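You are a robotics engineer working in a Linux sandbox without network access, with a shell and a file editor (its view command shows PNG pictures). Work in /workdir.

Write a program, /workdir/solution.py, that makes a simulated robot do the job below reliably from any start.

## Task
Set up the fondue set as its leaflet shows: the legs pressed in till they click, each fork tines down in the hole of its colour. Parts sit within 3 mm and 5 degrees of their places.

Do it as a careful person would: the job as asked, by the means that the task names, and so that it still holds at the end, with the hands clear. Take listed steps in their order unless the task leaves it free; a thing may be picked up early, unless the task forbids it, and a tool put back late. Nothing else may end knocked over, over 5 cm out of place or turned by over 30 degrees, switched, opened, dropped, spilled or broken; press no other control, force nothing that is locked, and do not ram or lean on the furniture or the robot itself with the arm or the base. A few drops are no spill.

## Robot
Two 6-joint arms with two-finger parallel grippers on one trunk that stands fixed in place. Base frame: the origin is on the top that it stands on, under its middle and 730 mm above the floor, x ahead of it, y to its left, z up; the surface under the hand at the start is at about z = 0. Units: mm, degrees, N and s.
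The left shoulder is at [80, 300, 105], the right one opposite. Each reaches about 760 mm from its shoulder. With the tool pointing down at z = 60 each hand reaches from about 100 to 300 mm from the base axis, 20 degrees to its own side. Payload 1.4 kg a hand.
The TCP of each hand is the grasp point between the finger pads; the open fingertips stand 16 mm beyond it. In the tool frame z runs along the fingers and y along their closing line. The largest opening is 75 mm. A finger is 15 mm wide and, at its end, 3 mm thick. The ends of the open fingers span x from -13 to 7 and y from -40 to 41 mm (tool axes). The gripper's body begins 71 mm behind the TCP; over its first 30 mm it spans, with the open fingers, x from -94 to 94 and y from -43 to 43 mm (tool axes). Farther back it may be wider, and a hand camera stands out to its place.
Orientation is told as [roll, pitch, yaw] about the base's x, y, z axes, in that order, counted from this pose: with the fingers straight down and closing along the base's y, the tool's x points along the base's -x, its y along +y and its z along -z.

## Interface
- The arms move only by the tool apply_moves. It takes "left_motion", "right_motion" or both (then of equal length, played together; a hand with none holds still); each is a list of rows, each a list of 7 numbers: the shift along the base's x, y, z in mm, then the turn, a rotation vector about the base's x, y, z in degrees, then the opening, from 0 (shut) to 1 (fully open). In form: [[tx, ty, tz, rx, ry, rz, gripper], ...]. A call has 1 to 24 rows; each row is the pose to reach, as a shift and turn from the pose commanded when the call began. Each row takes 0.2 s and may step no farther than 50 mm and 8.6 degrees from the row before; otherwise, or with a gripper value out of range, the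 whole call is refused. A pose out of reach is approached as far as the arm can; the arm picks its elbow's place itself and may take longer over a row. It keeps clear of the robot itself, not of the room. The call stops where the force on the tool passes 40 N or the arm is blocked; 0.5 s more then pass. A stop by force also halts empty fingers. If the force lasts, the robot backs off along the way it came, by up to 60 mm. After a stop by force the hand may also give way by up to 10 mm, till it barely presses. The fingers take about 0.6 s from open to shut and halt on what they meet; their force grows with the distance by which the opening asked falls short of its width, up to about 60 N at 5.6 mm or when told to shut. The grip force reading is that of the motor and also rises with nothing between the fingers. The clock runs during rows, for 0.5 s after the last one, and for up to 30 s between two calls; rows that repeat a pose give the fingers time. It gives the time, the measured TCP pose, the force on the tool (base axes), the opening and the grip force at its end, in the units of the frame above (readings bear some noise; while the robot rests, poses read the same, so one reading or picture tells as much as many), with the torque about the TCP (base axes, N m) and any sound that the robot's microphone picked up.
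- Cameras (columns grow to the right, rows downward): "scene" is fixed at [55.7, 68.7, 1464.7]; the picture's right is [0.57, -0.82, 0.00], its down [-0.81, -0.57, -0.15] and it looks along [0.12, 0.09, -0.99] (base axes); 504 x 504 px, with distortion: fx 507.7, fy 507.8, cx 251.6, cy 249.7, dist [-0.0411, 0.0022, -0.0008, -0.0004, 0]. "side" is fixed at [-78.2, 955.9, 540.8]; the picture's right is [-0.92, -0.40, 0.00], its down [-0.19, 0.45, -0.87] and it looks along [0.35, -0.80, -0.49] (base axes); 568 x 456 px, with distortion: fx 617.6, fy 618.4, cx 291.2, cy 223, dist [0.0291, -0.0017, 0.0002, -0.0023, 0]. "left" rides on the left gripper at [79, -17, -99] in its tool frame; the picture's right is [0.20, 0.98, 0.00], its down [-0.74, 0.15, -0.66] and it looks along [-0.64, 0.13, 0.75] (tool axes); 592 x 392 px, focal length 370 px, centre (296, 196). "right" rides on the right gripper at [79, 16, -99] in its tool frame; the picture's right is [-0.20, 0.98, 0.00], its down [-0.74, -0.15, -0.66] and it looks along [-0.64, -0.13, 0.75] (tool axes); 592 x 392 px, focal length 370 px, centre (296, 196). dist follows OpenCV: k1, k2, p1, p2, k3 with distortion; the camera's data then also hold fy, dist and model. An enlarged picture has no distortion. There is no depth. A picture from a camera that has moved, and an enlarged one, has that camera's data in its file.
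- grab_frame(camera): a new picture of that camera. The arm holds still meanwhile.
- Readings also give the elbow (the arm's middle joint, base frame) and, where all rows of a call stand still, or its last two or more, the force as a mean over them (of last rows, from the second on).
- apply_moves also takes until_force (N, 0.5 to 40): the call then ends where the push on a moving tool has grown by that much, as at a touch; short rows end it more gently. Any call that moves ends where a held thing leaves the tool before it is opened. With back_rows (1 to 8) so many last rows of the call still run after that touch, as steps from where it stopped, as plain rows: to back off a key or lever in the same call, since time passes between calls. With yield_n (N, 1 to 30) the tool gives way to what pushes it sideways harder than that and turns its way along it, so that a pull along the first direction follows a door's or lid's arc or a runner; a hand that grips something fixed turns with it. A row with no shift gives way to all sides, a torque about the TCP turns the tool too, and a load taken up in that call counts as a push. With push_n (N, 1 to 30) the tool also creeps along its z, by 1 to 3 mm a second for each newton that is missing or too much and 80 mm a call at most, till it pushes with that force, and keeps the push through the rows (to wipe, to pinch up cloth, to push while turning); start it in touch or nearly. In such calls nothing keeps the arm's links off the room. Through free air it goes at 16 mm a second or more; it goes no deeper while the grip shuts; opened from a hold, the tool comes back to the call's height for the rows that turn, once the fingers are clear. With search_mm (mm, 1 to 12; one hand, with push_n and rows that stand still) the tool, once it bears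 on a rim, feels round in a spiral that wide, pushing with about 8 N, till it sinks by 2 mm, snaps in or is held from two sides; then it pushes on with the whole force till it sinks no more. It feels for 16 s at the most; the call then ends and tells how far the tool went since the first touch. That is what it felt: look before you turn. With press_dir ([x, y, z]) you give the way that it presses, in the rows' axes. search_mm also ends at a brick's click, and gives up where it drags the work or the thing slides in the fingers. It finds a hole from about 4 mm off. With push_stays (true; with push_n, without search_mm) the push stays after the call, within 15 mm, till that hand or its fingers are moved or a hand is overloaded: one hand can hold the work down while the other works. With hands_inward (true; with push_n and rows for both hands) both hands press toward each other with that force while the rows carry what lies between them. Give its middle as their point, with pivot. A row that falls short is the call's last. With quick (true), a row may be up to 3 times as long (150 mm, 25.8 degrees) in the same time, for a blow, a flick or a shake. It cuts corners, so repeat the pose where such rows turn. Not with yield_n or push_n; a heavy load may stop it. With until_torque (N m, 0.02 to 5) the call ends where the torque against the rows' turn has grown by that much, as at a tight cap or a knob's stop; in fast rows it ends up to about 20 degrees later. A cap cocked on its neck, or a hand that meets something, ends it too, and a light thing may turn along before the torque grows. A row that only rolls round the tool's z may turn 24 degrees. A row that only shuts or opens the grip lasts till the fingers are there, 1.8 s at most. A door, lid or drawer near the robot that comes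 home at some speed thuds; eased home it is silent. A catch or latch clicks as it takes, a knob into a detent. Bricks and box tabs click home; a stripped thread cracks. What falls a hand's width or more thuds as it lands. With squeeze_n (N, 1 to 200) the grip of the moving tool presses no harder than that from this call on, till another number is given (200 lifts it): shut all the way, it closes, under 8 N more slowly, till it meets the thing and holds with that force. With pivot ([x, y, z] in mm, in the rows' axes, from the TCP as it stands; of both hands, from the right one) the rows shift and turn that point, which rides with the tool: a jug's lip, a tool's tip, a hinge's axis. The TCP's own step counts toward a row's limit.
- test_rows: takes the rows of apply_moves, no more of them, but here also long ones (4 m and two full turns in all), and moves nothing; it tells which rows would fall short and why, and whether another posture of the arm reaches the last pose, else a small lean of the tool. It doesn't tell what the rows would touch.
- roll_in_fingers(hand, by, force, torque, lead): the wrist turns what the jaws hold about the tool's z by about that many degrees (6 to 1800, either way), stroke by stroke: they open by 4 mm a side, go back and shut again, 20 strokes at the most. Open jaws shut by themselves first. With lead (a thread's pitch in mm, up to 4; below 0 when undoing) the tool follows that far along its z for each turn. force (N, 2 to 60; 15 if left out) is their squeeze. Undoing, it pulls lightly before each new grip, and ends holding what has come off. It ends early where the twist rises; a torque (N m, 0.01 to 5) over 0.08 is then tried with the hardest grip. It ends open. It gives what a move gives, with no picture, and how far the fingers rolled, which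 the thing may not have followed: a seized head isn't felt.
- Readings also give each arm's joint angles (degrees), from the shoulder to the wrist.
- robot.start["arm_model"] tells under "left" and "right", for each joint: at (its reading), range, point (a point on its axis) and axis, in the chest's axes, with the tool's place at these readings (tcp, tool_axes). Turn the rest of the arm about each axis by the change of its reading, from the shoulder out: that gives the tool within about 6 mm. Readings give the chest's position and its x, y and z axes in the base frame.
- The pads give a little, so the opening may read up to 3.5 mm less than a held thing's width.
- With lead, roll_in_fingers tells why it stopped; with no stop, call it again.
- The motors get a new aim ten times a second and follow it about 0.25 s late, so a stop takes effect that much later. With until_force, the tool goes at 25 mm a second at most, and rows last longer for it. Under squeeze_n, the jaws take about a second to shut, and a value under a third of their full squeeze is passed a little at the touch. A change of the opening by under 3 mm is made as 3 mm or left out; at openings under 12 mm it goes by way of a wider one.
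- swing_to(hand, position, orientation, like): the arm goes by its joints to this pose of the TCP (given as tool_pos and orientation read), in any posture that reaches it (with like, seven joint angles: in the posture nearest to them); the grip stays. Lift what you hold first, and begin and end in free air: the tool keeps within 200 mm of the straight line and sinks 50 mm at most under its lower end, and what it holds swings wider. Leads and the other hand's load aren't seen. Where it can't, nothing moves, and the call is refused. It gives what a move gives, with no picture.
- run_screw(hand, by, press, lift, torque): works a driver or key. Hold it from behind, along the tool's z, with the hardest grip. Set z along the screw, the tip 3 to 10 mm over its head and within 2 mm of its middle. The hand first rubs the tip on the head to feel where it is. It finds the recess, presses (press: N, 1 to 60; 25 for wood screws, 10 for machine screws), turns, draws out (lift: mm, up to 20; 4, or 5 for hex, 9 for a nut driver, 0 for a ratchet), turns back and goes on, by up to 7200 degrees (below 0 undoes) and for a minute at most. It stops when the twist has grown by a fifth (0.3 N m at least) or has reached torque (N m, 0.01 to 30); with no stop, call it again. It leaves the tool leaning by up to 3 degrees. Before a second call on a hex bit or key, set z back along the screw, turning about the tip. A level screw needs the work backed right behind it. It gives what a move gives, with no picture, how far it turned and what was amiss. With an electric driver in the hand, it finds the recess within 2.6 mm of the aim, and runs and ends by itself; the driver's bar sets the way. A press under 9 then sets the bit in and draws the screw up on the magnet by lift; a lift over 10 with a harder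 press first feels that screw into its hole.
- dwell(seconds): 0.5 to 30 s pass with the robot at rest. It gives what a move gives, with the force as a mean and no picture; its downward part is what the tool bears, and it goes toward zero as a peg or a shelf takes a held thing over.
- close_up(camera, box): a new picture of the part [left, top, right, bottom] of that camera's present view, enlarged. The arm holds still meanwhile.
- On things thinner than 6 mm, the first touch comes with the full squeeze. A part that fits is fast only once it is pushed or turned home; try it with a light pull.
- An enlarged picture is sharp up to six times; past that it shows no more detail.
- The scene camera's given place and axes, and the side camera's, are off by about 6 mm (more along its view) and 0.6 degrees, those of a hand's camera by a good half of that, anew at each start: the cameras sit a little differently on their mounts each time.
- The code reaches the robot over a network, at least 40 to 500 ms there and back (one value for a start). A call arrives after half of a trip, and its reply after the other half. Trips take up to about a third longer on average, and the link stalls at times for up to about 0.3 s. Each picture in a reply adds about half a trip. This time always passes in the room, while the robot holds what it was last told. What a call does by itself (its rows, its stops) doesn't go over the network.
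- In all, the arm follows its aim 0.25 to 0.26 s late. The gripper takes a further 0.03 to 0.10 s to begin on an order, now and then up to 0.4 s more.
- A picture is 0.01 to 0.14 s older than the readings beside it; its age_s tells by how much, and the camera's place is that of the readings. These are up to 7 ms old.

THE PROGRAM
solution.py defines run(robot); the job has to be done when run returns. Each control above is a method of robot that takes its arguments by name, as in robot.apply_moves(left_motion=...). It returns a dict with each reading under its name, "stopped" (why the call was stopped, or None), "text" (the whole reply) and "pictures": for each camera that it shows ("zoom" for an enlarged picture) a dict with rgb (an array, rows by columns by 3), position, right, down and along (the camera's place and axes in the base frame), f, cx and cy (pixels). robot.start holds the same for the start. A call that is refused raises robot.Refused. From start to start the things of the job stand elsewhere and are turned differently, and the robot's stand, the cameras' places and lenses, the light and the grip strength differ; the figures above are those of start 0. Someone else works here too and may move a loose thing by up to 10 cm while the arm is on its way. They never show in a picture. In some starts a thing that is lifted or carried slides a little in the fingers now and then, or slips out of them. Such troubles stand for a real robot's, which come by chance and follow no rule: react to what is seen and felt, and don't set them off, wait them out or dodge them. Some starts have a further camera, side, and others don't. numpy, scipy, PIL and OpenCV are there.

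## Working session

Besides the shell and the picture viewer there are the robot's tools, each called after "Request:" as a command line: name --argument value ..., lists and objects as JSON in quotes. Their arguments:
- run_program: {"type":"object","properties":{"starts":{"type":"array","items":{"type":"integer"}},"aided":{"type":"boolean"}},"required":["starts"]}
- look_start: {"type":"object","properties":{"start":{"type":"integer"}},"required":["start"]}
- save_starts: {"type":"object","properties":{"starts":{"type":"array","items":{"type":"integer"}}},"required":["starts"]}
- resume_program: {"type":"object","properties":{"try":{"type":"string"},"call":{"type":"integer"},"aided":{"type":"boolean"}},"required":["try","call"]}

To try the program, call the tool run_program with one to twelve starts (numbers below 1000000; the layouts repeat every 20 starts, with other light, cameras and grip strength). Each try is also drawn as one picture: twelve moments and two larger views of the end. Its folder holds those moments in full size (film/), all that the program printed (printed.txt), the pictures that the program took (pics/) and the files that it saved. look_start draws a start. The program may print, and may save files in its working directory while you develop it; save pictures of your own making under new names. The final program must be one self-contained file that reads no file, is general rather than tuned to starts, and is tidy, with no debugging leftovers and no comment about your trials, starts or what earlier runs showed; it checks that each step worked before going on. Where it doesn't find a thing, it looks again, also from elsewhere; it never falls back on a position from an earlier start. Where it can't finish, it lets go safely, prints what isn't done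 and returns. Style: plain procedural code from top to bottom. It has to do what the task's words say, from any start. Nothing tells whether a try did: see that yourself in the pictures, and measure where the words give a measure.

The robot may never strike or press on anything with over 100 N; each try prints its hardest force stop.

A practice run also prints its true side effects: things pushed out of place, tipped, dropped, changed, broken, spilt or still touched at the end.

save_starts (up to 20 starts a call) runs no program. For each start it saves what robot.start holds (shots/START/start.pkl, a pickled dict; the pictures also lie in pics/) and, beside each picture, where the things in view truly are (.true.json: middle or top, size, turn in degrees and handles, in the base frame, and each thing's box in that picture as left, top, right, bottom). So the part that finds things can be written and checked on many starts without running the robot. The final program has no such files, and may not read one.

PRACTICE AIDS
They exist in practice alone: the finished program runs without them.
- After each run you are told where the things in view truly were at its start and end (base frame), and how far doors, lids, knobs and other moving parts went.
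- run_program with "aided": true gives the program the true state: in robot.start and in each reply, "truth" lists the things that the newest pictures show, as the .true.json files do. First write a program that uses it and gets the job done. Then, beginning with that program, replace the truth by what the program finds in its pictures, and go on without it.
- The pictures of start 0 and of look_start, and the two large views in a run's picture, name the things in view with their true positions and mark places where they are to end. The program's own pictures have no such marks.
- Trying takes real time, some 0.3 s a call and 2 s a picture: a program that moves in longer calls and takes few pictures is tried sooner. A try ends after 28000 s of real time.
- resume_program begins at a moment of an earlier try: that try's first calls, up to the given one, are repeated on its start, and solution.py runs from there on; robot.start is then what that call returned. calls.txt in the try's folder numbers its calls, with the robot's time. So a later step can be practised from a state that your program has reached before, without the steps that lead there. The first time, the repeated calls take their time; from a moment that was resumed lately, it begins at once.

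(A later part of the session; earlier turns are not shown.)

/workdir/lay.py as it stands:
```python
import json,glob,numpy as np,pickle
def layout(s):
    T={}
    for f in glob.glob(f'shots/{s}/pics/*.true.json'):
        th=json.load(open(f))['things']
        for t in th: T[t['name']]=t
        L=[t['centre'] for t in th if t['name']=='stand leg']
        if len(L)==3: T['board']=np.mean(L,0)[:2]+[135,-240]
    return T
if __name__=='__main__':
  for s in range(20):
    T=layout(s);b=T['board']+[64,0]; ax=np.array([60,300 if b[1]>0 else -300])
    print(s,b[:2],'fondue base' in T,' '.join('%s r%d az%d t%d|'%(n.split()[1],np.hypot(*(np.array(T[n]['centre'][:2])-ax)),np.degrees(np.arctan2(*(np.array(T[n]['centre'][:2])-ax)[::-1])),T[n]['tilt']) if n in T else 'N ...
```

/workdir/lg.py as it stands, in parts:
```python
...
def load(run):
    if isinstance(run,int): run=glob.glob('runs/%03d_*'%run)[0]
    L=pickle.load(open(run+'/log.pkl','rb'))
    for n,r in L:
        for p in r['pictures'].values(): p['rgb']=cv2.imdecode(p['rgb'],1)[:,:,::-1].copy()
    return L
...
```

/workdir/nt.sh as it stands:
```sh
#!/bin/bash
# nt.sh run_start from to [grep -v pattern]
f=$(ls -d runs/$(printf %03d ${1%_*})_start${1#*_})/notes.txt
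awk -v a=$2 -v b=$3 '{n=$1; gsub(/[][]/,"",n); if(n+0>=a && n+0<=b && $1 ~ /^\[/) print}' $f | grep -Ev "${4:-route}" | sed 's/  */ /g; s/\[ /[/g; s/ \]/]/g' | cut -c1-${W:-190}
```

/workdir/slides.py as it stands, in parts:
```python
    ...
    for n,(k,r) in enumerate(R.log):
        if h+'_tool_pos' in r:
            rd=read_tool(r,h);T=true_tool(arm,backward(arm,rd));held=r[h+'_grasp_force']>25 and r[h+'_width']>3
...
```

```bash
cd /workdir && cat src/g_steps.py src/h_job.py src/z_dev.py; cat t2.py rl.py res.py
```

```text
# ------------------------------------------------------------------ taking and placing

def levelled(name, pose):
    """The pose without a tilt that is too small to be told from none."""
    axis, middle = np.abs(pose[2, :3]).argmax(), frame(UP * PARTS[name]['middle'])
    upright = UP * np.sign(pose[2, axis])
    return swung(pose @ middle, axis, upright) @ inverse(middle) if angle(pose[:3, axis], upright) < 7.5 else pose


def leaving_merits(job, name, places):
    """For each of the part's grasps, how well it serves at the best of some places."""
    return np.max([grasp_merits(job, name, place, True)[1].max(0) for place in places], 0)


def choose_grasp(job, name, places):
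    """The grasp that serves best both where the part is and at one of `places`, as a tool pose in the part's frame."""
    tools, taking = grasp_merits(job, name, job['things'][name], False)
    leaving = leaving_merits(job, name, places)
    least = np.minimum(taking, leaving)
    value = np.where(least > 0, least + 0.3 * (taking + leaving) - [cost for _, cost in PARTS[name]['grasps']], -9)
    best = np.unravel_index(value.argmax(), value.shape)
    note('grasp', name, [int(b) for b in best], taking[best], leaving[best[1]])  # dbg
    return inverse(job['things'][name]) @ tools[best] if value[best] > -9 else None


def choose_place(job, name, places):
    """Which of `places`, and how turned, the hand reaches best with the part as it holds it."""
    arm, part = job['arms'][0], PARTS[name]
    places = (np.array(places)[:, None] @ part['spins']).reshape(-1, 4, 4)
    value = merit(arm, raised(places, 2.5) @ inverse(arm['held']), obstacles(job, arm), part['width'] + 8, part['entry'] + 20)
    note('place', name, len(places), value.max(), six_of(places[value.argmax()]))  # dbg
    return places[value.argmax()] if value.max() > 0 else None


def stopovers(job, name, places):
    """Poses on free spots of the board from which one grasp brings the part to one of `places`."""
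    part, spots, found = PARTS[name], table_spots(job, 20), []
    spots, leaving = spots[spots[:, 2] == BOARD_TOP], leaving_merits(job, name, places)
    for rest in part['rests']:
        for turn in resting(part, rest, range(0, 360, 20) if rest[0] == 90 else [0]):
            points = carry(frame(spots) @ turn, surface_points(part['solids']))
            inside = -gaps_to(put_at(job['board'], SURROUNDINGS[:1]), points * [1, 1, 0] - UP * 20).max(1)
            room = np.minimum(gaps_to(set_solids(job, name) + job['rests'], points, 45.0).min(1), inside * 2)
            for best in np.argsort(np.abs(length(spots - job['arms'][0]['foot']) - 280) / 8 - room)[:8:3]:
                pose = frame(spots[best]) @ turn
                if room[best] > 15 and np.minimum(grasp_merits(job, name, pose, False)[1], leaving).max() > 0.4:
                    found.append(pose)
    return found


def shortest_way(job, name, choose, least_stops=0):
    """What `choose` picks for the part's place or else for a stopover on the way there, and the number of stopovers."""
    places = [raised(goal_of(job, name), PARTS[name].get('let_go', 0))]
    for stops in range(3):
        chosen = choose(job, name, places) if places and stops >= least_stops else None
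        if chosen is not None:
            return chosen, stops
        places = places and stopovers(job, name, places)
    raise Failed(f'there is no way to bring the {name} to its place')


def close_in(job, name, grasp):
    """Bring the open fingers round a part, checking on the way that it is still there."""
    arm, part = job['arms'][0], PARTS[name]
    arm['opening'] = part['opening']
    travel(job, arm, raised(job['things'][name] @ grasp, part['rise'] + 15))
    for height in (part['rise'] - 15, 0):
        pose = part_in(job, [hand_view(arm)], name, job['things'][name], [6, 6, 4, 0.4, 0.4, 0.5])
        if pose is None:
            raise Failed(f'the {name} is no longer where it was')
        job['things'][name] = pose
        rebase(arm)
        glide(arm, raised(pose @ grasp, height), 8)
    if length((tool_now(arm) - pose @ grasp)[:3, 3]) > 4.5:
        raise Failed(f"the fingers don't get round the {name}")


def take(job, name, grasp):
    arm, part = job['arms'][0], PARTS[name]
    close_in(job, name, grasp)
    job['upset'].add(name)
    if abs(set_opening(arm, 0) + 1.5 - part['width']) > 3.5:
        raise Failed(f"the fingers didn't shut on the {name}")
    held = inverse(tool_now(arm)) @ job['things'].pop(name)
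    arm.update(holds=name, slid=False, held=frame([0, -(held @ grasp)[1, 3], 0]) @ held)
    glide(arm, raised(tool_aim(arm), part['rise']), 10)
    rebase(arm)
    check_grip(job, arm, fresh=True)


def turned_like(name, goal, pose):
    """The place `goal`, turned about its own axis as near to `pose` as the part's symmetry allows."""
    turn = heading((inverse(goal) @ pose)[:2, 0])
    return goal @ about('z', turn if PARTS[name]['spins'] is ROUND else 180 * round(turn / 180))


def bring(arm, place, height):
    """Move the held part straight to that height over a place. Returns how it then stands to the place."""
    glide(arm, raised(place, height) @ inverse(arm['held']), 5)
    note('bring', height, six_of(inverse(place) @ tool_now(arm) @ arm['held']))  # dbg
    return six_of(frame(-place[:3, 3]) @ tool_now(arm) @ arm['held'] @ inverse(place) @ frame(place[:3, 3]))


def settle(arm, place, height):
    """Bring the held part to that height over a place, making up for what the arm falls short."""
    for _ in range(5):
        rebase(arm)
        off = bring(arm, place, height)
        if length(off[:2]) < 0.7 and length(off[3:]) < 1:
            break


def aim(job, place):
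    """Bring the held part right over its place in the set. Returns that place as this arm has to go for it."""
    arm = job['arms'][0]
    name, entry = arm['holds'], PARTS[arm['holds']]['entry']
    bring(arm, place, entry + 8)
    view = check_grip(job, arm)
    corrected = name != 'pot' and angle(view['tool'][:3, 2], -UP) < 48 and anchored(job, view, 1)
    watched = (arm['slid'] or not corrected) and watch_grip(job)
    if corrected and not watched:
        place = view['pose'] @ inverse(corrected['pose']) @ place
    place = turned_like(name, place, tool_now(arm) @ arm['held'])
    settle(arm, place, entry + 3)
    return place


def held_up(arm):
    """How far the hand is held above its command, which tells how hard it presses."""
    return (tool_now(arm) - tool_aim(arm))[2, 3]


def press(job, name, tool):
    """Push a leg down, harder step by step, till it clicks."""
    arm = job['arms'][0]
    for depth in range(6, 31, 4):
        glide(arm, raised(tool, -depth), 5)
        if arm['clicked'] or held_up(arm) > 11:
            break
    if not arm['clicked']:
        raise Failed(f"the {name} doesn't click")
    job['clicked'].add(name)


def draw_back(arm, opening):
    """Stop pressing, open the fingers and draw them off the part."""
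    if held_up(arm) > 1.2:
        glide(arm, tool_now(arm), 6)
    arm['holds'] = None
    set_opening(arm, opening)
    tool = tool_aim(arm)
    glide(arm, frame((-tool[:3, 2] if angle(tool[:3, 2], -UP) > 48 else UP) * 42) @ tool, 10)
    rebase(arm)


def leave(job, place, in_set):
    """Put the held part down: in its place in the set, or on a free spot."""
    arm = job['arms'][0]
    name, part = arm['holds'], PARTS[arm['holds']]
    travel(job, arm, raised(place @ inverse(arm['held']), part['entry'] + 22))
    check_grip(job, arm)
    if in_set:
        place = aim(job, place)
        side(job, place[:3, 3] + [0, 0, part['entry']])  # dbg
        rebase(arm)
        arm.update(slid=True, clicked=False)
        if bring(arm, place, part['entry'] - 7)[2] > part['entry'] - 3.5:
            raise Failed(f"the {name} doesn't go in")
    if in_set and part['kind'] == 'leg':
        press(job, name, place @ inverse(arm['held']))
    elif bring(arm, place, -2)[2] > 3.5:
        raise Failed(f"the {name} doesn't go down")
    elif in_set and 'let_go' in part:
        settle(arm, place, -1)
    side(job, place[:3, 3] + [0, 0, part['entry']])  # dbg
    job['things'][name] = tool_now(arm) @ arm['held']
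    draw_back(arm, part['width'] + 10)


def press_leg(job, name):
    """Press a leg that stands loose in its socket home, with the fingertips on its shoulder."""
    arm, pose = job['arms'][0], job['things'][name]
    grasp = np.array([tool for tool, _ in grasps([0, 0, 84], (0, 8, -8, 15), range(0, 360, 20))])
    grasp = grasp[merit(arm, pose @ grasp, obstacles(job, arm, name), 16, 40).argmax()]
    close_in(job, name, grasp)
    set_opening(arm, 6)
    arm['clicked'] = False
    press(job, name, raised(tool_aim(arm), -4))
    draw_back(arm, 20)


# ------------------------------------------------------------------ the job

def misfit(job, name):
    """How far the part was last seen from its place, in mm and in degrees."""
    pose, entry = job['things'][name], [[0, 0, PARTS[name]['entry']]]
    goal = turned_like(name, goal_of(job, name), pose)
    turn = length(six_of(inverse(goal) @ pose)[3:]) if name == 'pot' else angle(pose[:3, 2], goal[:3, 2])
    note('in place?', name, carry(pose, entry)[0] - carry(goal, entry)[0], six_of(inverse(goal) @ pose)[3:])  # dbg
    return length(carry(pose, entry) - carry(goal, entry))[0], turn


def back_off(job):
    """After a step has failed: rise clear of what the hand may touch, keeping hold of a part that is still in it."""
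    arm = job['arms'][0]
    if not arm['holds'] and arm['opening'] < 12:
        set_opening(arm, min(width_now(arm) + 14, 75))
    for height in (45, 20):
        tool = raised(tool_now(arm), height)
        if joint_room(arm, motor_angles(arm, tool)) > 1:
            glide(arm, tool, 10)
            break
    rebase(arm)


def set_in(job, name):
    """Bring one part to its place, and look that it is there."""
    arm, failed, misses = job['arms'][0], False, 0
    for _ in range(14):
        try:
            if failed:
                failed = False
                back_off(job)
            if name in job['clicked']:
                job['things'][name] = goal_of(job, name)
                return
            if not arm['holds']:
                locate(job, name)
                off, turn = misfit(job, name)
                if PARTS[name]['kind'] == 'leg' and off < 8 and turn < 15:
                    press_leg(job, name)
                    continue
                if off < 3 and turn < 5:
                    return
                job['things'][name] = levelled(name, job['things'][name])
                take(job, name, shortest_way(job, name, choose_grasp)[0])
                misses = 0
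            place, stops = shortest_way(job, name, choose_place, least_stops=misses // 3)
            misses += 1
            leave(job, place, in_set=stops == 0)
        except Failed as why:
            print(f'{name}: {why}')
            note('FAILED', name, why)  # dbg
            failed = True
            if arm['lost']:
                job['last'][name], arm['lost'] = tool_now(arm)[:3, 3], False
    raise Failed(f"the {name} couldn't be set in its place")


def clear_hands(job):
    """Put down what the hand still holds, and draw both arms in."""
    arm = job['arms'][0]
    if arm['holds']:
        back_off(job)
        leave(job, shortest_way(job, arm['holds'], choose_place, least_stops=1)[0], in_set=False)
    for arm in job['arms'][::-1]:
        park(job, arm, 0)


def run(robot):
    job, left = None, list(PARTS)
    try:
        job = survey(robot, [describe_arm(robot, hand) for hand in ('left', 'right')])
        DEV['job'] = job  # dbg
        for name in PARTS:
            set_in(job, name)
            left.remove(name)
            print('ok', name, DEV['n'], job['arms'][0]['reply']['clock'], end='; ')  # dbg
    except Failed as why:
        print(f'Stopped: {why}. Not done: {", ".join(left)}.')
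    try:
        if job:
            clear_hands(job)
    except Failed as why:
        print(f"The hands couldn't be drawn clear: {why}.")
    if not left:
        print('The fondue set is set up.')


# ---- development harness
import pickle as _pickle, traceback as _tb
np.set_printoptions(precision=2, suppress=True, linewidth=200)
DEV = {'log': [], 'notes': [], 'marks': [], 'n': 0}
def note(*a):
    s = ' '.join(('%.2f' % x) if isinstance(x, (float, np.floating)) else str(x) for x in a)
    DEV['notes'].append('[%d] %s' % (DEV['n'], s))
    if DEV.get('echo'): print(DEV['notes'][-1])
def extra(reply):
    return ' | '.join(l for l in reply['text'].split('\n') if not l.startswith(('left_', 'right_', 'chest', 'clock', 'left joints', 'right joints', 'truth')))[:400]
def mark(name, data):
    DEV['marks'].append((DEV['n'], name, data))
class Spy:
    def __init__(s, robot):
        s.robot, s.start, s.Refused = robot, robot.start, robot.Refused
        s.keep('start', {}, robot.start)
    def keep(s, name, kw, r):
        r = dict(r)
        r['pictures'] = {c: {k: (cv2.imencode('.png', v[:, :, ::-1])[1] if k == 'rgb' else v) for k, v in p.items()} for c, p in r.get('pictures', {}).items()}
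        r['kw'] = kw
        DEV['log'].append((name, r))
    def __getattr__(s, name):
        def call(**kw):
            r = getattr(s.robot, name)(**kw)
            DEV['n'] += 1
            s.keep(name, kw, r)
            if 'truth' in r: DEV['truth'] = r['truth']
            return r
        return call
_run = run
def run(robot):
    try:
        _run(Spy(robot))
    except Exception:
        t = _tb.format_exc(); print(t[-900:]); note(t)
    if not DEV.get('replay'):
        _pickle.dump(DEV['log'], open('log.pkl', 'wb'))
        _pickle.dump(DEV['marks'], open('marks.pkl', 'wb'))
        open('notes.txt', 'w').write('\n'.join(DEV['notes']) + '\n')
def side(job, place, size=45):
    robot = job['robot']
    if 'side' in robot.start['pictures']:
        take_picture(robot, 'side', zoom_box(robot, 'side', read_camera(robot.start['pictures']['side']), grid([-size, size], [-size, size], [-size, size]) + place))
from rl import *
import time
from lay import layout
class Rb:pass
def true_job(s):
    r=Rb();r.start=pickle.load(open(f'shots/{s}/start.pkl','rb'));T=layout(s);b=T['board']
    arms=[describe_arm(r,h) for h in (('left','right') if b[1]>0 else ('right','left'))]
    for a in arms: a['command']=a['reading']=forward(a,folded(a,0))
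    base=frame([b[0]+60,b[1]+25,0]);th={}
    for k,n in dict(cup='burner cup',tin='fuel tin',lid='burner lid',ring='pot ring',pot='fondue pot').items():
        t=T[n];th[k]=frame([*t['centre'][:2],t['foot_top_z'][0]],[0,0,t['yaw']+90])
    for k in range(3): th[f'leg {k+1}']=frame([b[0]-135,b[1]+190+50*k,12])
    for k,c in enumerate(('yellow','blue','red','green')): th[c+' fork']=frame([b[0]-59+89,b[1]-175-42*k,27],[0,-90,0])
    return dict(robot=r,arms=arms,base=base,board=base,things=th,stands=[solid(0,32,half=(16,70),at=(b[0]-135,b[1]+240))])
if __name__=='__main__':
  for s in map(int,sys.argv[1:]):
    job=true_job(s);arm=job['arms'][0];out=[];t0=time.time()
    for n,p in PARTS.items():
        goal=job['base']@p['goal']
        _,A=grasp_merits(job,n,job['things'][n],False);_,B=grasp_merits(job,n,goal,True)
        a,b=A.max(0),B.max(0);c=np.array([c for _,c in p['grasps']]);v=np.where(np.minimum(a,b)>0,np.minimum(a,b)+0.3*(a+b)-c,-9);g=v.argmax()
        out.append('%s %s'%(n[:3],'g%d %.1f/%.1f'%(g,a[g],b[g]) if v[g]>-9 else '**(%.1f/%.1f)'%(a.max(),b.max())))
        job['things'][n]=goal
    print(s,'%.0fs'%(time.time()-t0),'|'.join(out))
import pickle,cv2,glob,numpy as np,sys
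from mont import mont
for _f in sorted(glob.glob('src/[a-x]_*.py')): exec(compile(open(_f).read(),_f,'exec'))
np.set_printoptions(precision=2,suppress=True,linewidth=200)
DEV={'n':0}
def mark(*a):pass
def note(*a):pass
def rundir(r):
    if isinstance(r,str) and r.startswith('runs'): return r
    r=str(r).split('_');return sorted(glob.glob('runs/%03d_start%s'%(int(r[0]),r[1] if len(r)>1 else '*')))[0]
class Run:
    def __init__(s,r):
        s.d=rundir(r);s.log=pickle.load(open(s.d+'/log.pkl','rb'));s.marks=pickle.load(open(s.d+'/marks.pkl','rb'))
    def pic(s,n,cam=None):
        P=s.log[n][1]['pictures'];p=dict(P[cam] if cam else list(P.values())[0]);p['rgb']=cv2.imdecode(p['rgb'],1)[:,:,::-1].copy();return p
    def im(s,n): return s.pic(n)['rgb'][:,:,::-1].copy()
    def ids(s): return [(i,r['kw'].get('camera')) for i,(n,r) in enumerate(s.log) if i and r['pictures']]
def dots(im,uv,col=(0,255,255),s=1,r=1.0):
    for u in np.reshape(uv,(-1,2)):
        if np.all(np.abs(u)<5000): cv2.circle(im,(int(round(((u[0]+.5)*s-.5)*16)),int(round(((u[1]+.5)*s-.5)*16))),int(16*r),col,-1,cv2.LINE_AA,4)
# res.py run: last true offsets of the parts from their places (aided runs)
import sys,glob,pickle,numpy as np
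from lay import layout
G={'burner cup':[(0,0,42)],'fuel tin':[(0,0,47)],'burner lid':[(0,0,64)],'stand leg':[(58,0,76),(-29,50.2,76),(-29,-50.2,76)],'pot ring':[(0,0,116)],'fondue pot':[(0,0,146)]}
for d in sorted(glob.glob('runs/%03d_start*'%int(sys.argv[1]))):
    s=int(d.split('start')[1]);seat=np.r_[np.round(layout(s%20)['board']/10)*10+[60,25],0]
    log=pickle.load(open(d+'/log.pkl','rb'));last={}
    for n,r in log:
        for t in r.get('truth',[]):
            c=np.array(t['centre'])-seat
            if t['name'] in G:
                g=np.array(G[t['name']]);k=np.linalg.norm(g-c,axis=1).argmin()
                if np.linalg.norm(g[k]-c)<15: last[t['name'].split()[1]+str(k if len(g)>1 else '')]=(c-g[k],t['tilt'])
    print(s,seat[:2],' '.join('%s(%d,%d,%d)t%d'%(n,*np.round(v),t) for n,(v,t) in last.items()))
```

```bash
cd /workdir && ls runs | tail -12 && ls runs/015_start43 && cat runs/015_start43/printed.txt | cut -c1-600 && cat show.py
```

```text
014_start20
014_start41
014_start45
014_start54
015_start42
015_start43
015_start44
015_start46
015_start48
015_start51
015_start55
015_start57
calls.txt
film
film.png
log.pkl
marks.pkl
notes.txt
pics
printed.txt
solution.py
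ok cup 85 211.1; ok tin 131 282.5; ok lid 159 321.6; ok leg 1 189 369.8; ok leg 2 221 430.8; ok leg 3 251 488.4; ok ring 280 537.4; ok pot 350 663.6; ok red fork 386 737.2; ok yellow fork 482 921.2; ok green fork 524 1002.6; ok blue fork 630 1204.4; The fondue set is set up.
# usage: show.py run cols scale ids...   (ids may be a-b ranges); draws the last fit of each shape on each picture
from rl import *
R=Run(sys.argv[1]);cols=int(sys.argv[2]);sc=float(sys.argv[3]);have=dict(R.ids());ids=[];plain=False;crop=None
for a in sys.argv[4:]:
    if a=='plain': plain=True
    elif a.startswith('crop='): crop=list(map(int,a[5:].split(',')))
    elif a.startswith('cam='): ids=[i for i in ids if have[i] in a[4:].split(',')]
    elif '-' in a: lo,hi=map(int,a.split('-'));ids+=[i for i in have if lo<=i<=hi]
    elif int(a) in have: ids.append(int(a))
ims=[]
for n in ids:
    im=cv2.resize(R.im(n),None,fx=sc,fy=sc,interpolation=cv2.INTER_CUBIC if sc>=1 else cv2.INTER_AREA);fits={}
    for _,k,d in R.marks:
        if k=='fit':
            for f in d:
                if f[0]==n: fits[f[4]]=f
    t=str(n)
    for name,f in fits.items():
        if not plain: dots(im,f[1][f[2]>0],(0,255,0) if name=='base_shape' else (255,0,255),sc,0.8)
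        t+=' %s %.2f'%(name[:4],f[5])
    if crop: im=im[int(crop[1]*sc):int(crop[3]*sc),int(crop[0]*sc):int(crop[2]*sc)].copy()
    cv2.putText(im,t,(3,im.shape[0]-5),0,0.45,(0,0,0),3);cv2.putText(im,t,(3,im.shape[0]-5),0,0.45,(0,255,255),1);ims.append(im)
mont(ims,'v/a.png',cols,1,False);print(ids)
```

View /workdir/runs/015_start43/film.png

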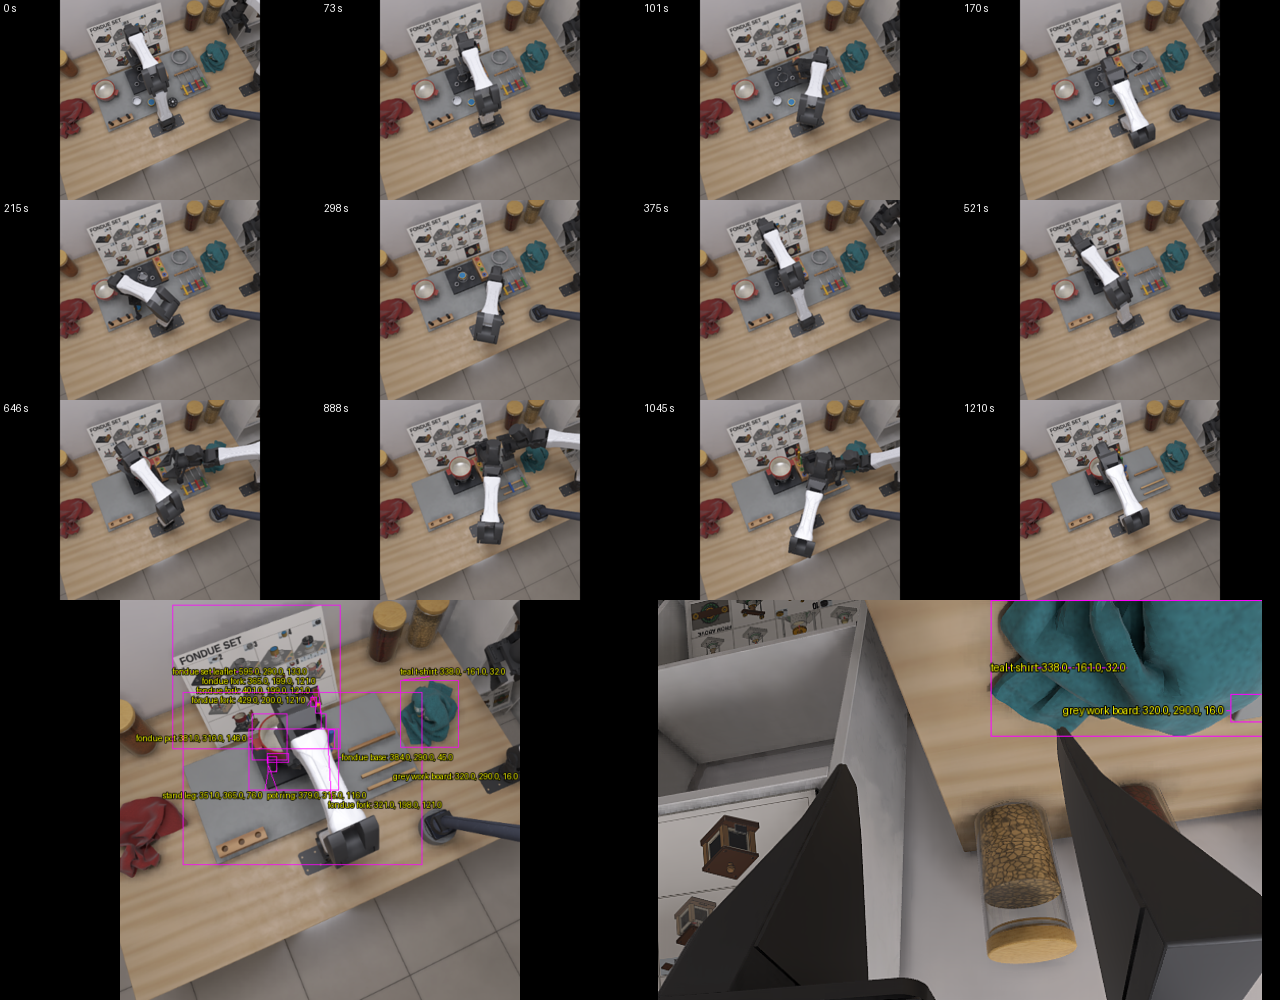

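```bash
cd /workdir && cat > fk.py <<'E'
# fk.py runs...: true states of forks standing in the block (distinct states), from aided logs
import sys,glob,pickle,numpy as np
from lay import layout
for r in sys.argv[1:]:
  for d in sorted(glob.glob('runs/%03d_start*'%int(r))):
    s=int(d.split('start')[1]);seat=np.r_[np.round(layout(s%20)['board']/10)*10+[60,25],0]
    try: log=pickle.load(open(d+'/log.pkl','rb'))
    except Exception: continue
    out={};w=None
    hand='right' if s%20 in (1,11) else 'left'
    for i,(n,r_) in enumerate(log):
        w=r_.get(hand+'_width',w)
        for t in r_.get('truth',[]):
            if t['name']=='fondue fork' and w>18:
                c=np.array(t['centre'])-seat-[0,-117,121];k=int(np.clip(np.round((c[0]+54)/36),0,3));c[0]-=k*36-54
                if np.abs(c).max()<14:
                    v='(%d,%d,%d)t%s y%s'%(*np.round(c),t['tilt'],t['yaw'])
                    L=out.setdefault(k,[])
                    if not L or L[-1]!=v: L.append(v)
    if out: print(d[5:],' | '.join('%d: '%k+' '.join(v) for k,v in sorted(out.items(),reverse=True)))
E
python3 fk.py 10 11 12 13 14 15; python3 res.py 15; python3 - <<'E'
import json,glob
for t in json.load(open(glob.glob('/workdir/shots/0/pics/*scene.true.json')[0])) if 0 else []: pass
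f=glob.glob('/workdir/shots/0/**/*scene*.true.json',recursive=True)[0]
d=json.load(open(f))
for t in (d if isinstance(d,list) else d['things']):
    if 'fork' in t['name'] or 'base' in t['name']: print(t)
E
```

```text
011_start3 3: (2,-1,0)t0 y90.0 (3,-1,0)t1 y90.0
015_start42 3: (8,0,-1)t7 y89.0 (4,-1,0)t2 y90.0 (3,0,0)t1 y90.0 (3,3,0)t2 y90.0 (-8,1,0)t7 y93.0 (2,-2,0)t2 y90.0 (-8,-1,0)t7 y90.0 (2,2,0)t2 y91.0 (-8,1,0)t7 y93.0 (3,0,0)t1 y88.0 (1,-1,0)t0 y89.0 (-8,-1,-1)t7 y90.0 (-4,0,0)t2 y90.0 (2,2,0)t2 y90.0 (-8,2,0)t7 y90.0 (1,4,0)t2 y89.0 (-8,3,0)t7 y90.0 (-8,0,-1)t7 y90.0 (2,0,0)t0 y90.0 (-8,1,-1)t7 y90.0
015_start43 3: (0,2,0)t2 y89.0 (-5,2,0)t4 y93.0 (-5,2,0)t4 y94.0 | 2: (4,1,0)t2 y90.0 (3,1,0)t1 y90.0 | 1: (3,1,0)t1 y90.0 | 0: (4,0,0)t2 y89.0 (2,-2,0)t2 y90.0 (-8,-2,0)t7 y86.0 (-5,0,0)t4 y91.0
015_start48 3: (3,-3,0)t2 y90.0 (-8,0,-1)t7 y91.0 (3,0,0)t1 y90.0 | 2: (3,0,0)t1 y89.0 (3,-1,0)t1 y89.0 (-8,0,-1)t7 y89.0 (3,-1,0)t1 y90.0 (4,1,0)t1 y90.0 (2,-1,0)t1 y90.0 (-8,-1,-1)t7 y90.0 | 1: (1,2,0)t2 y89.0 (-8,2,0)t7 y92.0 (0,-2,0)t2 y89.0 (-6,-2,0)t4 y90.0 (-6,-2,0)t5 y90.0 | 0: (-8,0,-1)t7 y90.0 (3,0,0)t0 y90.0
015_start55 3: (5,1,0)t4 y90.0 | 2: (0,1,0)t0 y90.0 (0,0,0)t0 y90.0 | 1: (-8,1,-1)t7 y90.0 (6,-1,0)t5 y90.0 | 0: (0,-4,0)t2 y90.0 (-6,-3,0)t5 y88.0 (5,-1,0)t4 y90.0
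42 [380. 265.] cup(0,-1,0)t0 tin(-1,-2,0)t0 lid(1,0,0)t0 leg0(0,0,0)t0 leg1(0,0,0)t0 leg2(0,0,0)t0 ring(-1,-1,0)t0 pot(-2,-1,0)t0
43 [380. 315.] cup(0,0,0)t0 tin(1,0,0)t0 lid(1,0,0)t0 leg0(0,0,0)t0 leg1(0,0,0)t0 leg2(0,0,0)t0 ring(-1,0,0)t0 pot(1,1,0)t0
44 [380. 315.] cup(-1,-1,0)t0 tin(-2,0,0)t0 lid(-2,-1,0)t0 leg0(0,0,0)t0 leg1(0,0,0)t0 leg2(0,0,0)t0
46 [430. 265.] cup(0,0,0)t0 tin(1,0,0)t0 lid(0,1,0)t0 leg0(0,0,0)t0 leg1(0,0,0)t0 leg2(0,0,0)t0
48 [430. 265.] cup(-1,0,0)t0 tin(1,-1,0)t0 lid(0,0,0)t0 leg0(0,0,0)t0 leg1(0,0,0)t0 leg2(0,0,0)t0 ring(0,-1,0)t0 pot(0,1,0)t0
51 [ 430. -135.] cup(0,0,0)t0 tin(-1,1,0)t0 lid(-1,0,0)t0
55 [380. 315.] cup(0,-1,0)t0 tin(0,-2,0)t0 lid(0,0,0)t0 leg0(0,0,0)t0 leg1(0,0,0)t0 leg2(0,0,0)t0 ring(0,1,0)t0 pot(0,0,0)t0
57 [430. 265.] cup(0,1,0)t0 tin(1,0,0)t0 lid(0,1,0)t0 leg0(0,0,0)t0 leg1(0,0,0)t0 leg2(0,0,0)t0
{'name': 'fondue fork', 'centre': [261.0, -19.0, 27.0], 'size': [13.0, 10.0, 178.0], 'yaw': -90.0, 'tilt': 90, 'foot_top_z': [22.0, 32.0], 'box': [306, 257, 344, 309]}
{'name': 'fondue fork', 'centre': [261.0, 65.0, 27.0], 'size': [13.0, 10.0, 178.0], 'yaw': -90.0, 'tilt': 90, 'foot_top_z': [22.0, 32.0], 'box': [281, 240, 319, 293]}
{'name': 'fondue fork', 'centre': [261.0, -61.0, 27.0], 'size': [13.0, 10.0, 178.0], 'yaw': -90.0, 'tilt': 90, 'foot_top_z': [22.0, 32.0], 'box': [319, 265, 356, 319]}
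{'name': 'fondue fork', 'centre': [261.0, 23.0, 27.0], 'size': [13.0, 10.0, 178.0], 'yaw': -90.0, 'tilt': 90, 'foot_top_z': [22.0, 32.0], 'box': [294, 249, 331, 301]}
{'name': 'fondue base', 'centre': [384.0, 240.0, 45.0], 'size': [230.0, 160.0, 70.0], 'yaw': -90.0, 'tilt': 0, 'foot_top_z': [10.0, 80.0], 'box': [235, 165, 323, 242]}
```

```bash
cd /workdir && cat > fk2.py <<'E'
# fk2.py RUN_START: forks' true states around each release
import sys,glob,pickle,numpy as np
from lay import layout
for a in sys.argv[1:]:
    d=glob.glob('runs/%03d_start%s'%(int(a.split('_')[0]),a.split('_')[1]))[0]
    s=int(d.split('start')[1]);seat=np.r_[np.round(layout(s%20)['board']/10)*10+[60,25],0]
    log=pickle.load(open(d+'/log.pkl','rb'));hand='right' if s%20 in (1,11) else 'left';w=75;last={};out=[]
    for i,(n,r) in enumerate(log):
        w0=w;w=r.get(hand+'_width',w)
        if w0<15<=w: out.append('\n  OPEN@%d'%i)
        if w<15<=w0: out.append('shut@%d'%i)
        for t in r.get('truth',[]):
            if t['name']=='fondue fork':
                c=np.array(t['centre'])-seat-[0,-117,121];k=int(np.clip(np.round((c[0]+54)/36),0,3));c[0]-=k*36-54
                if np.abs(c[:2]).max()<14 and c[2]<70:
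                    v='%s(%d,%d,%d)t%s'%('bgyr'[k],*np.round(c),t['tilt'])
                    if last.get(k)!=v: out.append('%d:%s'%(i,v))
                    last[k]=v
    t=' '.join(out).split('\n');print(a);print('\n'.join(l for l in t if ':' in l))
E
python3 fk2.py 15_43 15_48 15_55
```

```text
15_43
  OPEN@343 shut@360 366:r(2,2,59)t0 369:r(2,1,59)t0 370:r(2,1,59)t1 373:r(1,0,54)t0 375:r(0,-1,45)t0 376:r(0,-1,2)t0 
  OPEN@378 378:r(0,2,0)t2 379:r(-5,2,0)t4 shut@419 425:y(-1,0,59)t0 432:y(0,0,55)t0 435:y(1,0,56)t0 436:y(2,1,55)t0 438:y(1,1,44)t0 439:y(1,1,0)t0 
  OPEN@441 441:y(4,1,0)t2 shut@455 456:y(4,1,44)t2 460:y(-1,1,59)t2 462:y(-1,2,58)t3 464:y(-2,2,58)t3 467:y(-1,1,53)t0 468:y(1,0,54)t0 470:y(2,0,45)t0 471:y(1,1,2)t0 473:y(2,1,3)t0 
  OPEN@474 474:y(3,1,0)t1 shut@493 499:g(1,0,60)t0 503:g(1,0,59)t0 504:g(1,1,59)t0 506:g(0,1,54)t0 508:g(1,0,54)t0 510:g(1,1,55)t0 512:g(1,1,46)t0 513:g(2,1,2)t0 515:g(2,1,3)t0 
  OPEN@516 516:g(3,1,0)t1 shut@535 541:b(0,0,60)t0 543:b(0,0,59)t0 548:b(0,1,54)t0 549:b(1,1,55)t0 551:b(0,1,45)t0 552:b(1,1,2)t0 
  OPEN@554 554:b(4,0,0)t2 shut@568 569:b(4,1,44)t2 573:b(-2,0,58)t2 575:b(-2,0,57)t2 580:b(1,0,55)t0 581:b(1,0,54)t0 584:b(2,0,46)t0 585:b(1,0,1)t0 
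  OPEN@587 587:b(2,-2,0)t2 588:b(-8,-2,0)t7 shut@601 601:b(-7,-2,0)t7 602:b(-9,-2,43)t7 606:b(4,0,60)t7 610:b(4,0,59)t7 613:b(1,-1,55)t0 615:b(1,-1,54)t0 617:b(0,0,55)t0 619:b(-1,0,45)t0 620:b(0,1,1)t0 
  OPEN@622 622:b(-5,0,0)t4
15_48
  OPEN@284 shut@302 308:r(-1,-2,56)t1 312:r(-1,-1,56)t1 315:r(1,-1,52)t0 316:r(1,0,51)t0 318:r(1,0,43)t0 319:r(2,0,0)t0 
  OPEN@322 322:r(3,-3,0)t2 323:r(-8,0,-1)t7 shut@336 336:r(-8,-1,-1)t7 337:r(-8,-1,43)t7 341:r(0,-2,58)t1 343:r(1,-2,58)t1 348:r(0,0,51)t0 349:r(1,0,51)t0 351:r(-1,0,41)t0 352:r(2,0,0)t0 
  OPEN@355 355:r(3,0,0)t1 shut@374 378:y(-2,-2,69)t1 380:y(0,-2,57)t1 381:y(-1,-2,57)t1 382:y(-1,-2,56)t1 387:y(0,0,51)t0 388:y(1,0,52)t0 390:y(2,0,44)t0 391:y(2,0,0)t0 393:y(2,0,1)t0 
  OPEN@394 394:y(3,0,0)t1 shut@408 408:y(3,1,0)t1 409:y(3,0,43)t1 410:y(3,0,44)t1 413:y(-4,-1,57)t4 414:y(-4,-1,56)t4 419:y(0,1,54)t1 420:y(1,0,54)t0 422:y(2,0,45)t0 423:y(1,0,1)t0 
  OPEN@425 425:y(3,-1,0)t1 shut@439 440:y(4,-2,43)t1 444:y(-3,-1,57)t1 451:y(0,-1,52)t0 452:y(0,0,52)t0 454:y(1,0,42)t0 455:y(2,0,0)t1 
  OPEN@458 458:y(-8,0,-1)t7 shut@472 473:y(-8,0,43)t7 477:y(0,-1,56)t2 479:y(0,0,56)t2 484:y(1,0,53)t0 485:y(1,0,52)t0 487:y(0,-1,41)t0 488:y(2,-1,0)t0 
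  OPEN@491 491:y(3,-1,0)t1 shut@505 505:y(3,0,0)t1 506:y(4,0,44)t1 510:y(-3,-2,58)t2 514:y(-2,-1,57)t2 516:y(0,-1,52)t1 517:y(1,0,55)t0 518:y(1,1,55)t0 520:y(2,1,45)t0 521:y(1,1,0)t0 
  OPEN@523 523:y(4,1,0)t1 shut@537 537:y(4,2,0)t1 538:y(4,1,43)t2 542:y(-2,-1,57)t1 543:y(-3,0,56)t1 546:y(-3,0,56)t2 548:y(-1,-1,52)t0 549:y(0,-1,52)t0 551:y(0,-1,42)t0 552:y(1,-1,0)t0 554:y(2,-1,0)t1 
  OPEN@555 shut@574 580:g(0,-1,57)t1 582:g(0,-1,56)t1 587:g(-1,-2,54)t0 589:y(0,-1,0)t2 589:g(-1,-3,48)t1 590:y(-5,0,0)t5 590:g(10,-1,48)t5 591:y(-8,-1,-1)t7 594:g(-12,-2,55)t7 599:g(-12,-3,55)t7 601:g(0,-1,54)t0 604:g(1,-1,46)t0 605:g(1,-1,3)t0 606:g(1,-1,2)t0 607:g(1,-1,4)t0 
  OPEN@608 608:g(1,2,0)t2 609:g(-8,2,0)t7 shut@621 622:g(-8,2,44)t7 626:g(2,0,57)t3 633:g(1,0,60)t0 635:g(1,0,48)t0 636:g(0,1,4)t0 
  OPEN@638 638:g(0,-2,0)t2 639:g(-6,-2,0)t4 shut@656 662:b(-1,-1,57)t1 669:b(1,0,52)t0 671:b(1,0,42)t0 672:b(2,0,0)t0 674:g(-6,-2,0)t5 674:b(2,0,0)t1 
  OPEN@675 675:b(-8,0,-1)t7 shut@688 689:b(-8,0,44)t7 693:b(3,-1,57)t7 701:b(1,-1,53)t0 703:b(0,1,42)t0 704:b(2,0,0)t0 
  OPEN@707 707:b(3,0,0)t0
15_55
  OPEN@280 shut@298 304:r(3,0,58)t1 307:r(3,0,57)t1 312:r(1,-1,54)t0 313:r(0,-1,56)t0 315:r(1,0,44)t0 316:r(0,1,1)t0 
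  OPEN@318 318:r(5,1,0)t4 shut@336 342:y(-2,0,57)t4 350:y(1,-1,53)t0 351:y(1,-2,55)t0 353:y(1,-1,55)t0 355:y(-1,0,44)t0 356:y(0,0,1)t0 
  OPEN@358 358:y(0,1,0)t0 359:y(0,0,0)t0 shut@376 382:g(-3,-1,58)t4 390:g(1,0,54)t0 391:g(1,-1,53)t0 393:g(1,1,45)t0 394:g(1,1,1)t0 
  OPEN@396 396:g(-8,1,-1)t7 shut@409 409:g(-8,1,0)t7 410:g(-7,1,43)t7 414:g(3,0,60)t2 419:g(3,0,59)t2 422:g(0,0,55)t0 423:g(1,-1,54)t0 425:g(1,0,45)t0 426:g(0,-1,2)t0 428:g(0,-1,3)t0 
  OPEN@429 429:g(6,-1,0)t5 shut@447 453:b(-1,0,58)t1 460:b(0,-1,54)t0 462:b(1,-1,45)t0 463:b(1,0,1)t0 
  OPEN@465 465:b(0,-4,0)t2 466:b(-6,-3,0)t5 shut@479 480:b(-8,-3,43)t5 484:b(7,0,60)t4 492:b(1,-1,54)t0 495:b(0,0,43)t0 496:b(0,0,0)t0 
  OPEN@498 498:b(5,-1,0)t4
```

```bash
cd /workdir && W=150 ./nt.sh 15_43 420 442 'route|viewpoints|base' ; W=150 ./nt.sh 15_48 384 408 'route|viewpoints|play'
```

```text
[420] play left 7 803.20 at [203.36 117.59 75.84] lag [-0.45 -0.05 -1.07] F [1.0, -0.3, -0.9] w 12.20 60.10 
[421] held yellow fork near [-0.38 0.08 -0.83 -0.1 0.05 0.17] gain 1.00 0.93 [-0.32 0.07 -0.89 -0.15 -0.01 0.17]
[421] place yellow fork 2 0.92 [397.92 201.68 32. 0. 0. 179.9]
[422] play left 24 809.00 at [257.55 181.52 200.89] lag [-0. -0.84 -1.01] F [0.0, 1.2, -2.5] w 12.20 59.40 
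[423] play left 15 812.60 at [391.82 202.14 249.77] lag [-0.13 0.53 -0.93] F [-0.3, -0.7, 2.3] w 12.20 60.10 
[424] held yellow fork near [0.59 -0.13 -1.45 0.09 -0. -0.01] gain 1.01 0.77 [0.63 -0.18 -1.8 0.24 0.97 -0.1]
[425] play left 5 814.60 at [391.72 201.39 236.45] lag [-0.18 -0.22 -0.25] F [0.6, -0.9, 1.7] w 12.20 60.40 
[425] bring 57 [0.51 -0.15 56.73 -0.15 -0.12 -0.08]
[426] held yellow fork near [0.49 -0.08 -1.26 0.12 0.03 -0.08] gain 1.01 0.81 [0.6 -0.13 -1.64 0.19 0.51 -0.12]
[427] play right 20 820.00 at [330.25 146.51 146.92] lag [-0.76 -1.3 0.04] F [0.8, 0.2, 2.0] w 75.00 0.00 
[429] play right 24 825.80 at [378.99 84.39 168.34] lag [0.12 1.25 -0.31] F [-5.5, -5.4, -1.8] w 75.00 0.20 
[430] play right 15 829.30 at [400.32 65.71 253.42] lag [-0.71 1.74 0.1] F [-4.0, -6.5, -5.0] w 75.00 0.10 
[431] part yellow fork 2 0.81 0.89 [0.79 -0.63 -1.18 -0.07 -0.01 0.24] [396.45 202.16 88.71]
[432] play left 3 831.10 at [392.54 202.04 231.68] lag [-0.78 -0.19 -0.24] F [1.7, -1.8, 0.5] w 12.20 59.70 
[432] bring 52 [1.23 0.16 51.74 -0.01 -0.17 0.06]
[433] play left 2 832.10 at [392.74 202.34 231.69] lag [-0.58 0.11 -0.24] F [-0.2, -1.0, 0.7] w 12.20 59.70 
[433] bring 52 [1.04 -0.02 51.75 0.04 -0.18 0.07]
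[434] play left 2 833.10 at [392.74 202.34 231.69] lag [-0.58 0.11 -0.24] F [0.1, -2.3, 1.0] w 12.20 59.50 
[434] bring 52 [1.04 -0.02 51.75 0.04 -0.18 0.07]
[435] play left 2 834.10 at [393.2 201.72 232.69] lag [-0.08 -0.49 0.76] F [2.1, -0.7, 1.0] w 12.20 59.90 
[435] bring 52 [0.11 0.92 52.77 0.15 0. -0.41]
[436] play left 2 835.10 at [393.56 201.64 231.76] lag [0.22 -0.59 -0.14] F [0.5, 0.7, 1.8] w 12.20 60.10 
[436] bring 52 [-1.19 0.08 51.87 -0.19 0.36 0.1]
[438] play left 4 836.60 at [393.57 201.86 221.16] lag [0.25 -0.37 -0.75] F [1.7, -0.7, 1.5] w 12.20 59.60 
[438] bring 42 [-0.18 -0.37 41.23 -0.28 -0.03 -0.]
[439] play left 12 839.60 at [392.88 201.55 177.55] lag [-0.45 -0.68 -0.36] F [1.2, -0.5, 1.1] w 12.20 60.10 
[439] bring -2 [0.29 0.17 -2.37 -0.19 0.06 0.01]
[441] play left 2 840.90 at [393.68 201.55 178.56] lag [0.35 -0.68 0.64] F [-1.0, 0.7, 0.3] w 23.00 0.00 
[442] play left 6 842.70 at [356.5 202.07 195.35] lag [1.29 -0.56 -0.25] F [0.8, 0.9, -0.9] w 23.00 0.00 
[386] base 0.87 [-0.26 -0.56 -0.69 -0.08 -0.03 0.2]
[386] part yellow fork 2 0.79 0.93 [0.31 -2.55 -0.47 -0.05 0.7 0.4] [458.86 154.6 89.34]
[387] bring 52 [0.75 0.15 51.24 0.11 -0.02 -0.07]
[388] bring 52 [0.18 0.14 51.54 0.1 0.08 -0.07]
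[390] bring 42 [-0.78 0.97 43.35 0.16 0.19 -0.06]
[391] bring -2 [-0.8 0.38 -0.14 0.19 0.2 0.05]
[399] base 0.76 [0.56 1.11 0.2 -0.2 0.09 0.26]
[402] base 0.85 [0.48 -0.49 0.04 0.04 -0.03 -0.05]
[402] part yellow fork 2 0.54 0.78 [4.11 -0.28 -1.22 0.31 1. 0.] [463.46 155.71 30.65]
[402] in place? yellow fork [3.15 -0.01 -1.35] [-0.12 -0.8 0.05]
[402] grasp yellow fork [1, 0] 0.89 0.89
[404] part yellow fork 1 0.68 0.72 [3.51 1.01 3.61 -0.01 0. 0.01] [468.91 156.4 34.25]
[406] part yellow fork 1 0.75 1.00 [1.99 2.07 -1.26 -0.01 0.01 0.01] [470.89 158.45 32.99]
```

```bash
cd /workdir && python3 show.py 15_43 3 0.7 426-454 cam=left,right
```

```text
[426, 428, 431, 446, 449, 451, 453]
```

View /workdir/v/a.png

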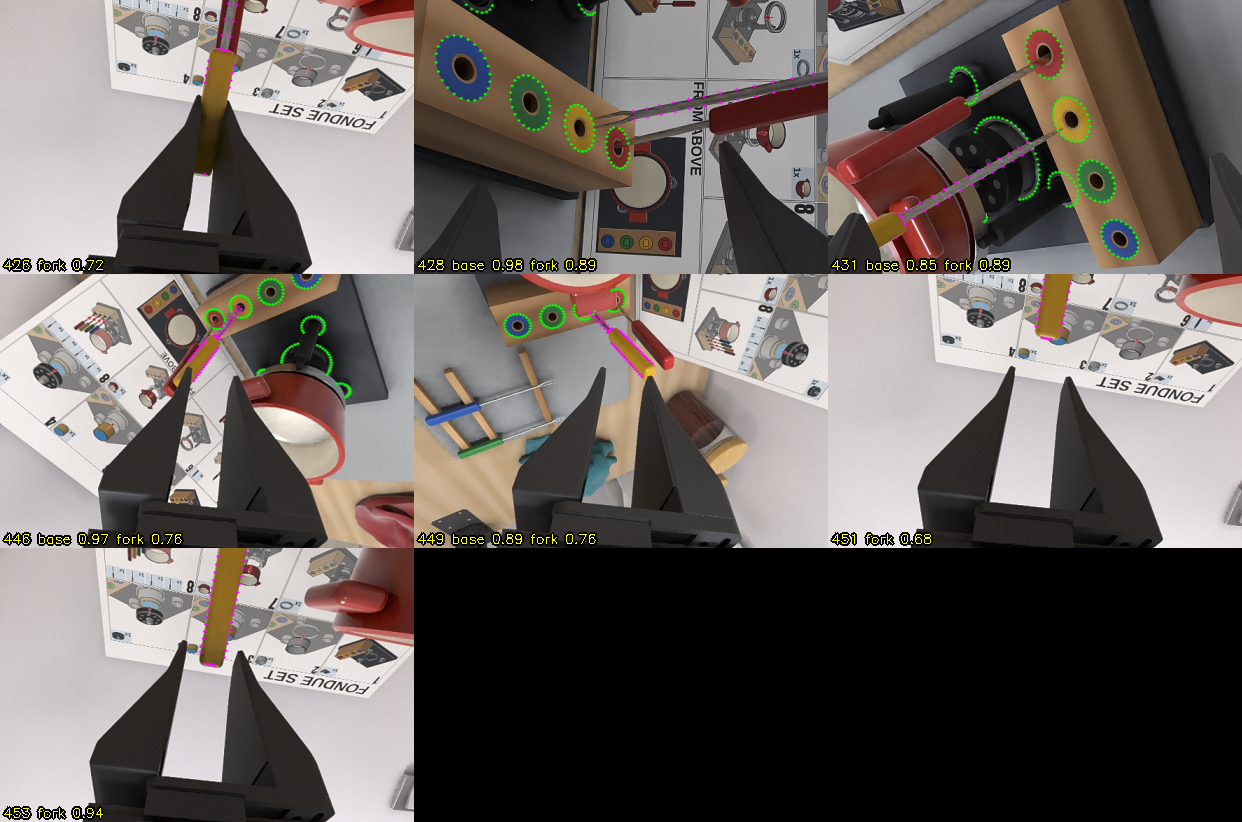

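```bash
cd /workdir && cat > mv.py <<'E'
# mv.py runs: loose things whose true place jumped while no hand held them
import sys,glob,pickle,numpy as np
for r in sys.argv[1:]:
  for d in sorted(glob.glob('runs/%03d_start*'%int(r))):
    try: log=pickle.load(open(d+'/log.pkl','rb'))
    except Exception: continue
    s=int(d.split('start')[1]);hand='right' if s%20 in (1,11) else 'left';last={};held=set();w=75;out=[];tcp=None
    for i,(n,q) in enumerate(log):
        w=q.get(hand+'_width',w);tcp=q.get(hand+'_tool_pos',tcp)
        for t in q.get('truth',[]):
            k=t['name']
            if k in ('burner cup','fuel tin','burner lid','pot ring','fondue pot'):
                c=np.array(t['centre'])
                if k in last and k not in held and np.linalg.norm((c-last[k][1])[:2])>8 and abs(c[2]-last[k][1][2])<2: out.append('%s %d..%d %s->%s'%(k,last[k][0],i,last[k][1][:2],c[:2]))
                if k in last and abs(c[2]-last[k][1][2])>=3: held.add(k)
                last[k]=(i,c)
    ok=open(d+'/printed.txt').read()[:60].replace('\n',' ')
    if out: print(d[5:],out,ok)
E
python3 mv.py 10 11 12 13 14 15; ls runs | grep -c '01[0-5]_'
```

```text
014_start20 ['fuel tin 27..28 [250. 259.]->[255. 168.]'] ok cup 70 157.7; tin: there is no way to bring the tin to it
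014_start45 ['pot ring 287..288 [425.  45.]->[420.  80.]', 'pot ring 288..289 [420.  80.]->[415. 110.]'] ok cup 67 153.8; ok tin 98 198.1; ok lid 126 237.5; ok leg 1
014_start54 ['burner cup 43..44 [271. 291.]->[282. 353.]', 'burner cup 44..45 [282. 353.]->[287. 379.]'] cup: there is no way to bring the cup to its place cup: ther
015_start43 ['fuel tin 85..86 [215. 329.]->[219. 414.]', 'fuel tin 86..87 [219. 414.]->[219. 426.]'] ok cup 85 211.1; ok tin 131 282.5; ok lid 159 321.6; ok leg 
015_start51 ['burner lid 108..109 [ 300. -129.]->[255. -57.]'] ok cup 76 191.6; ok tin 106 240.7; ok lid 153 324.8; leg 1: 
23
```

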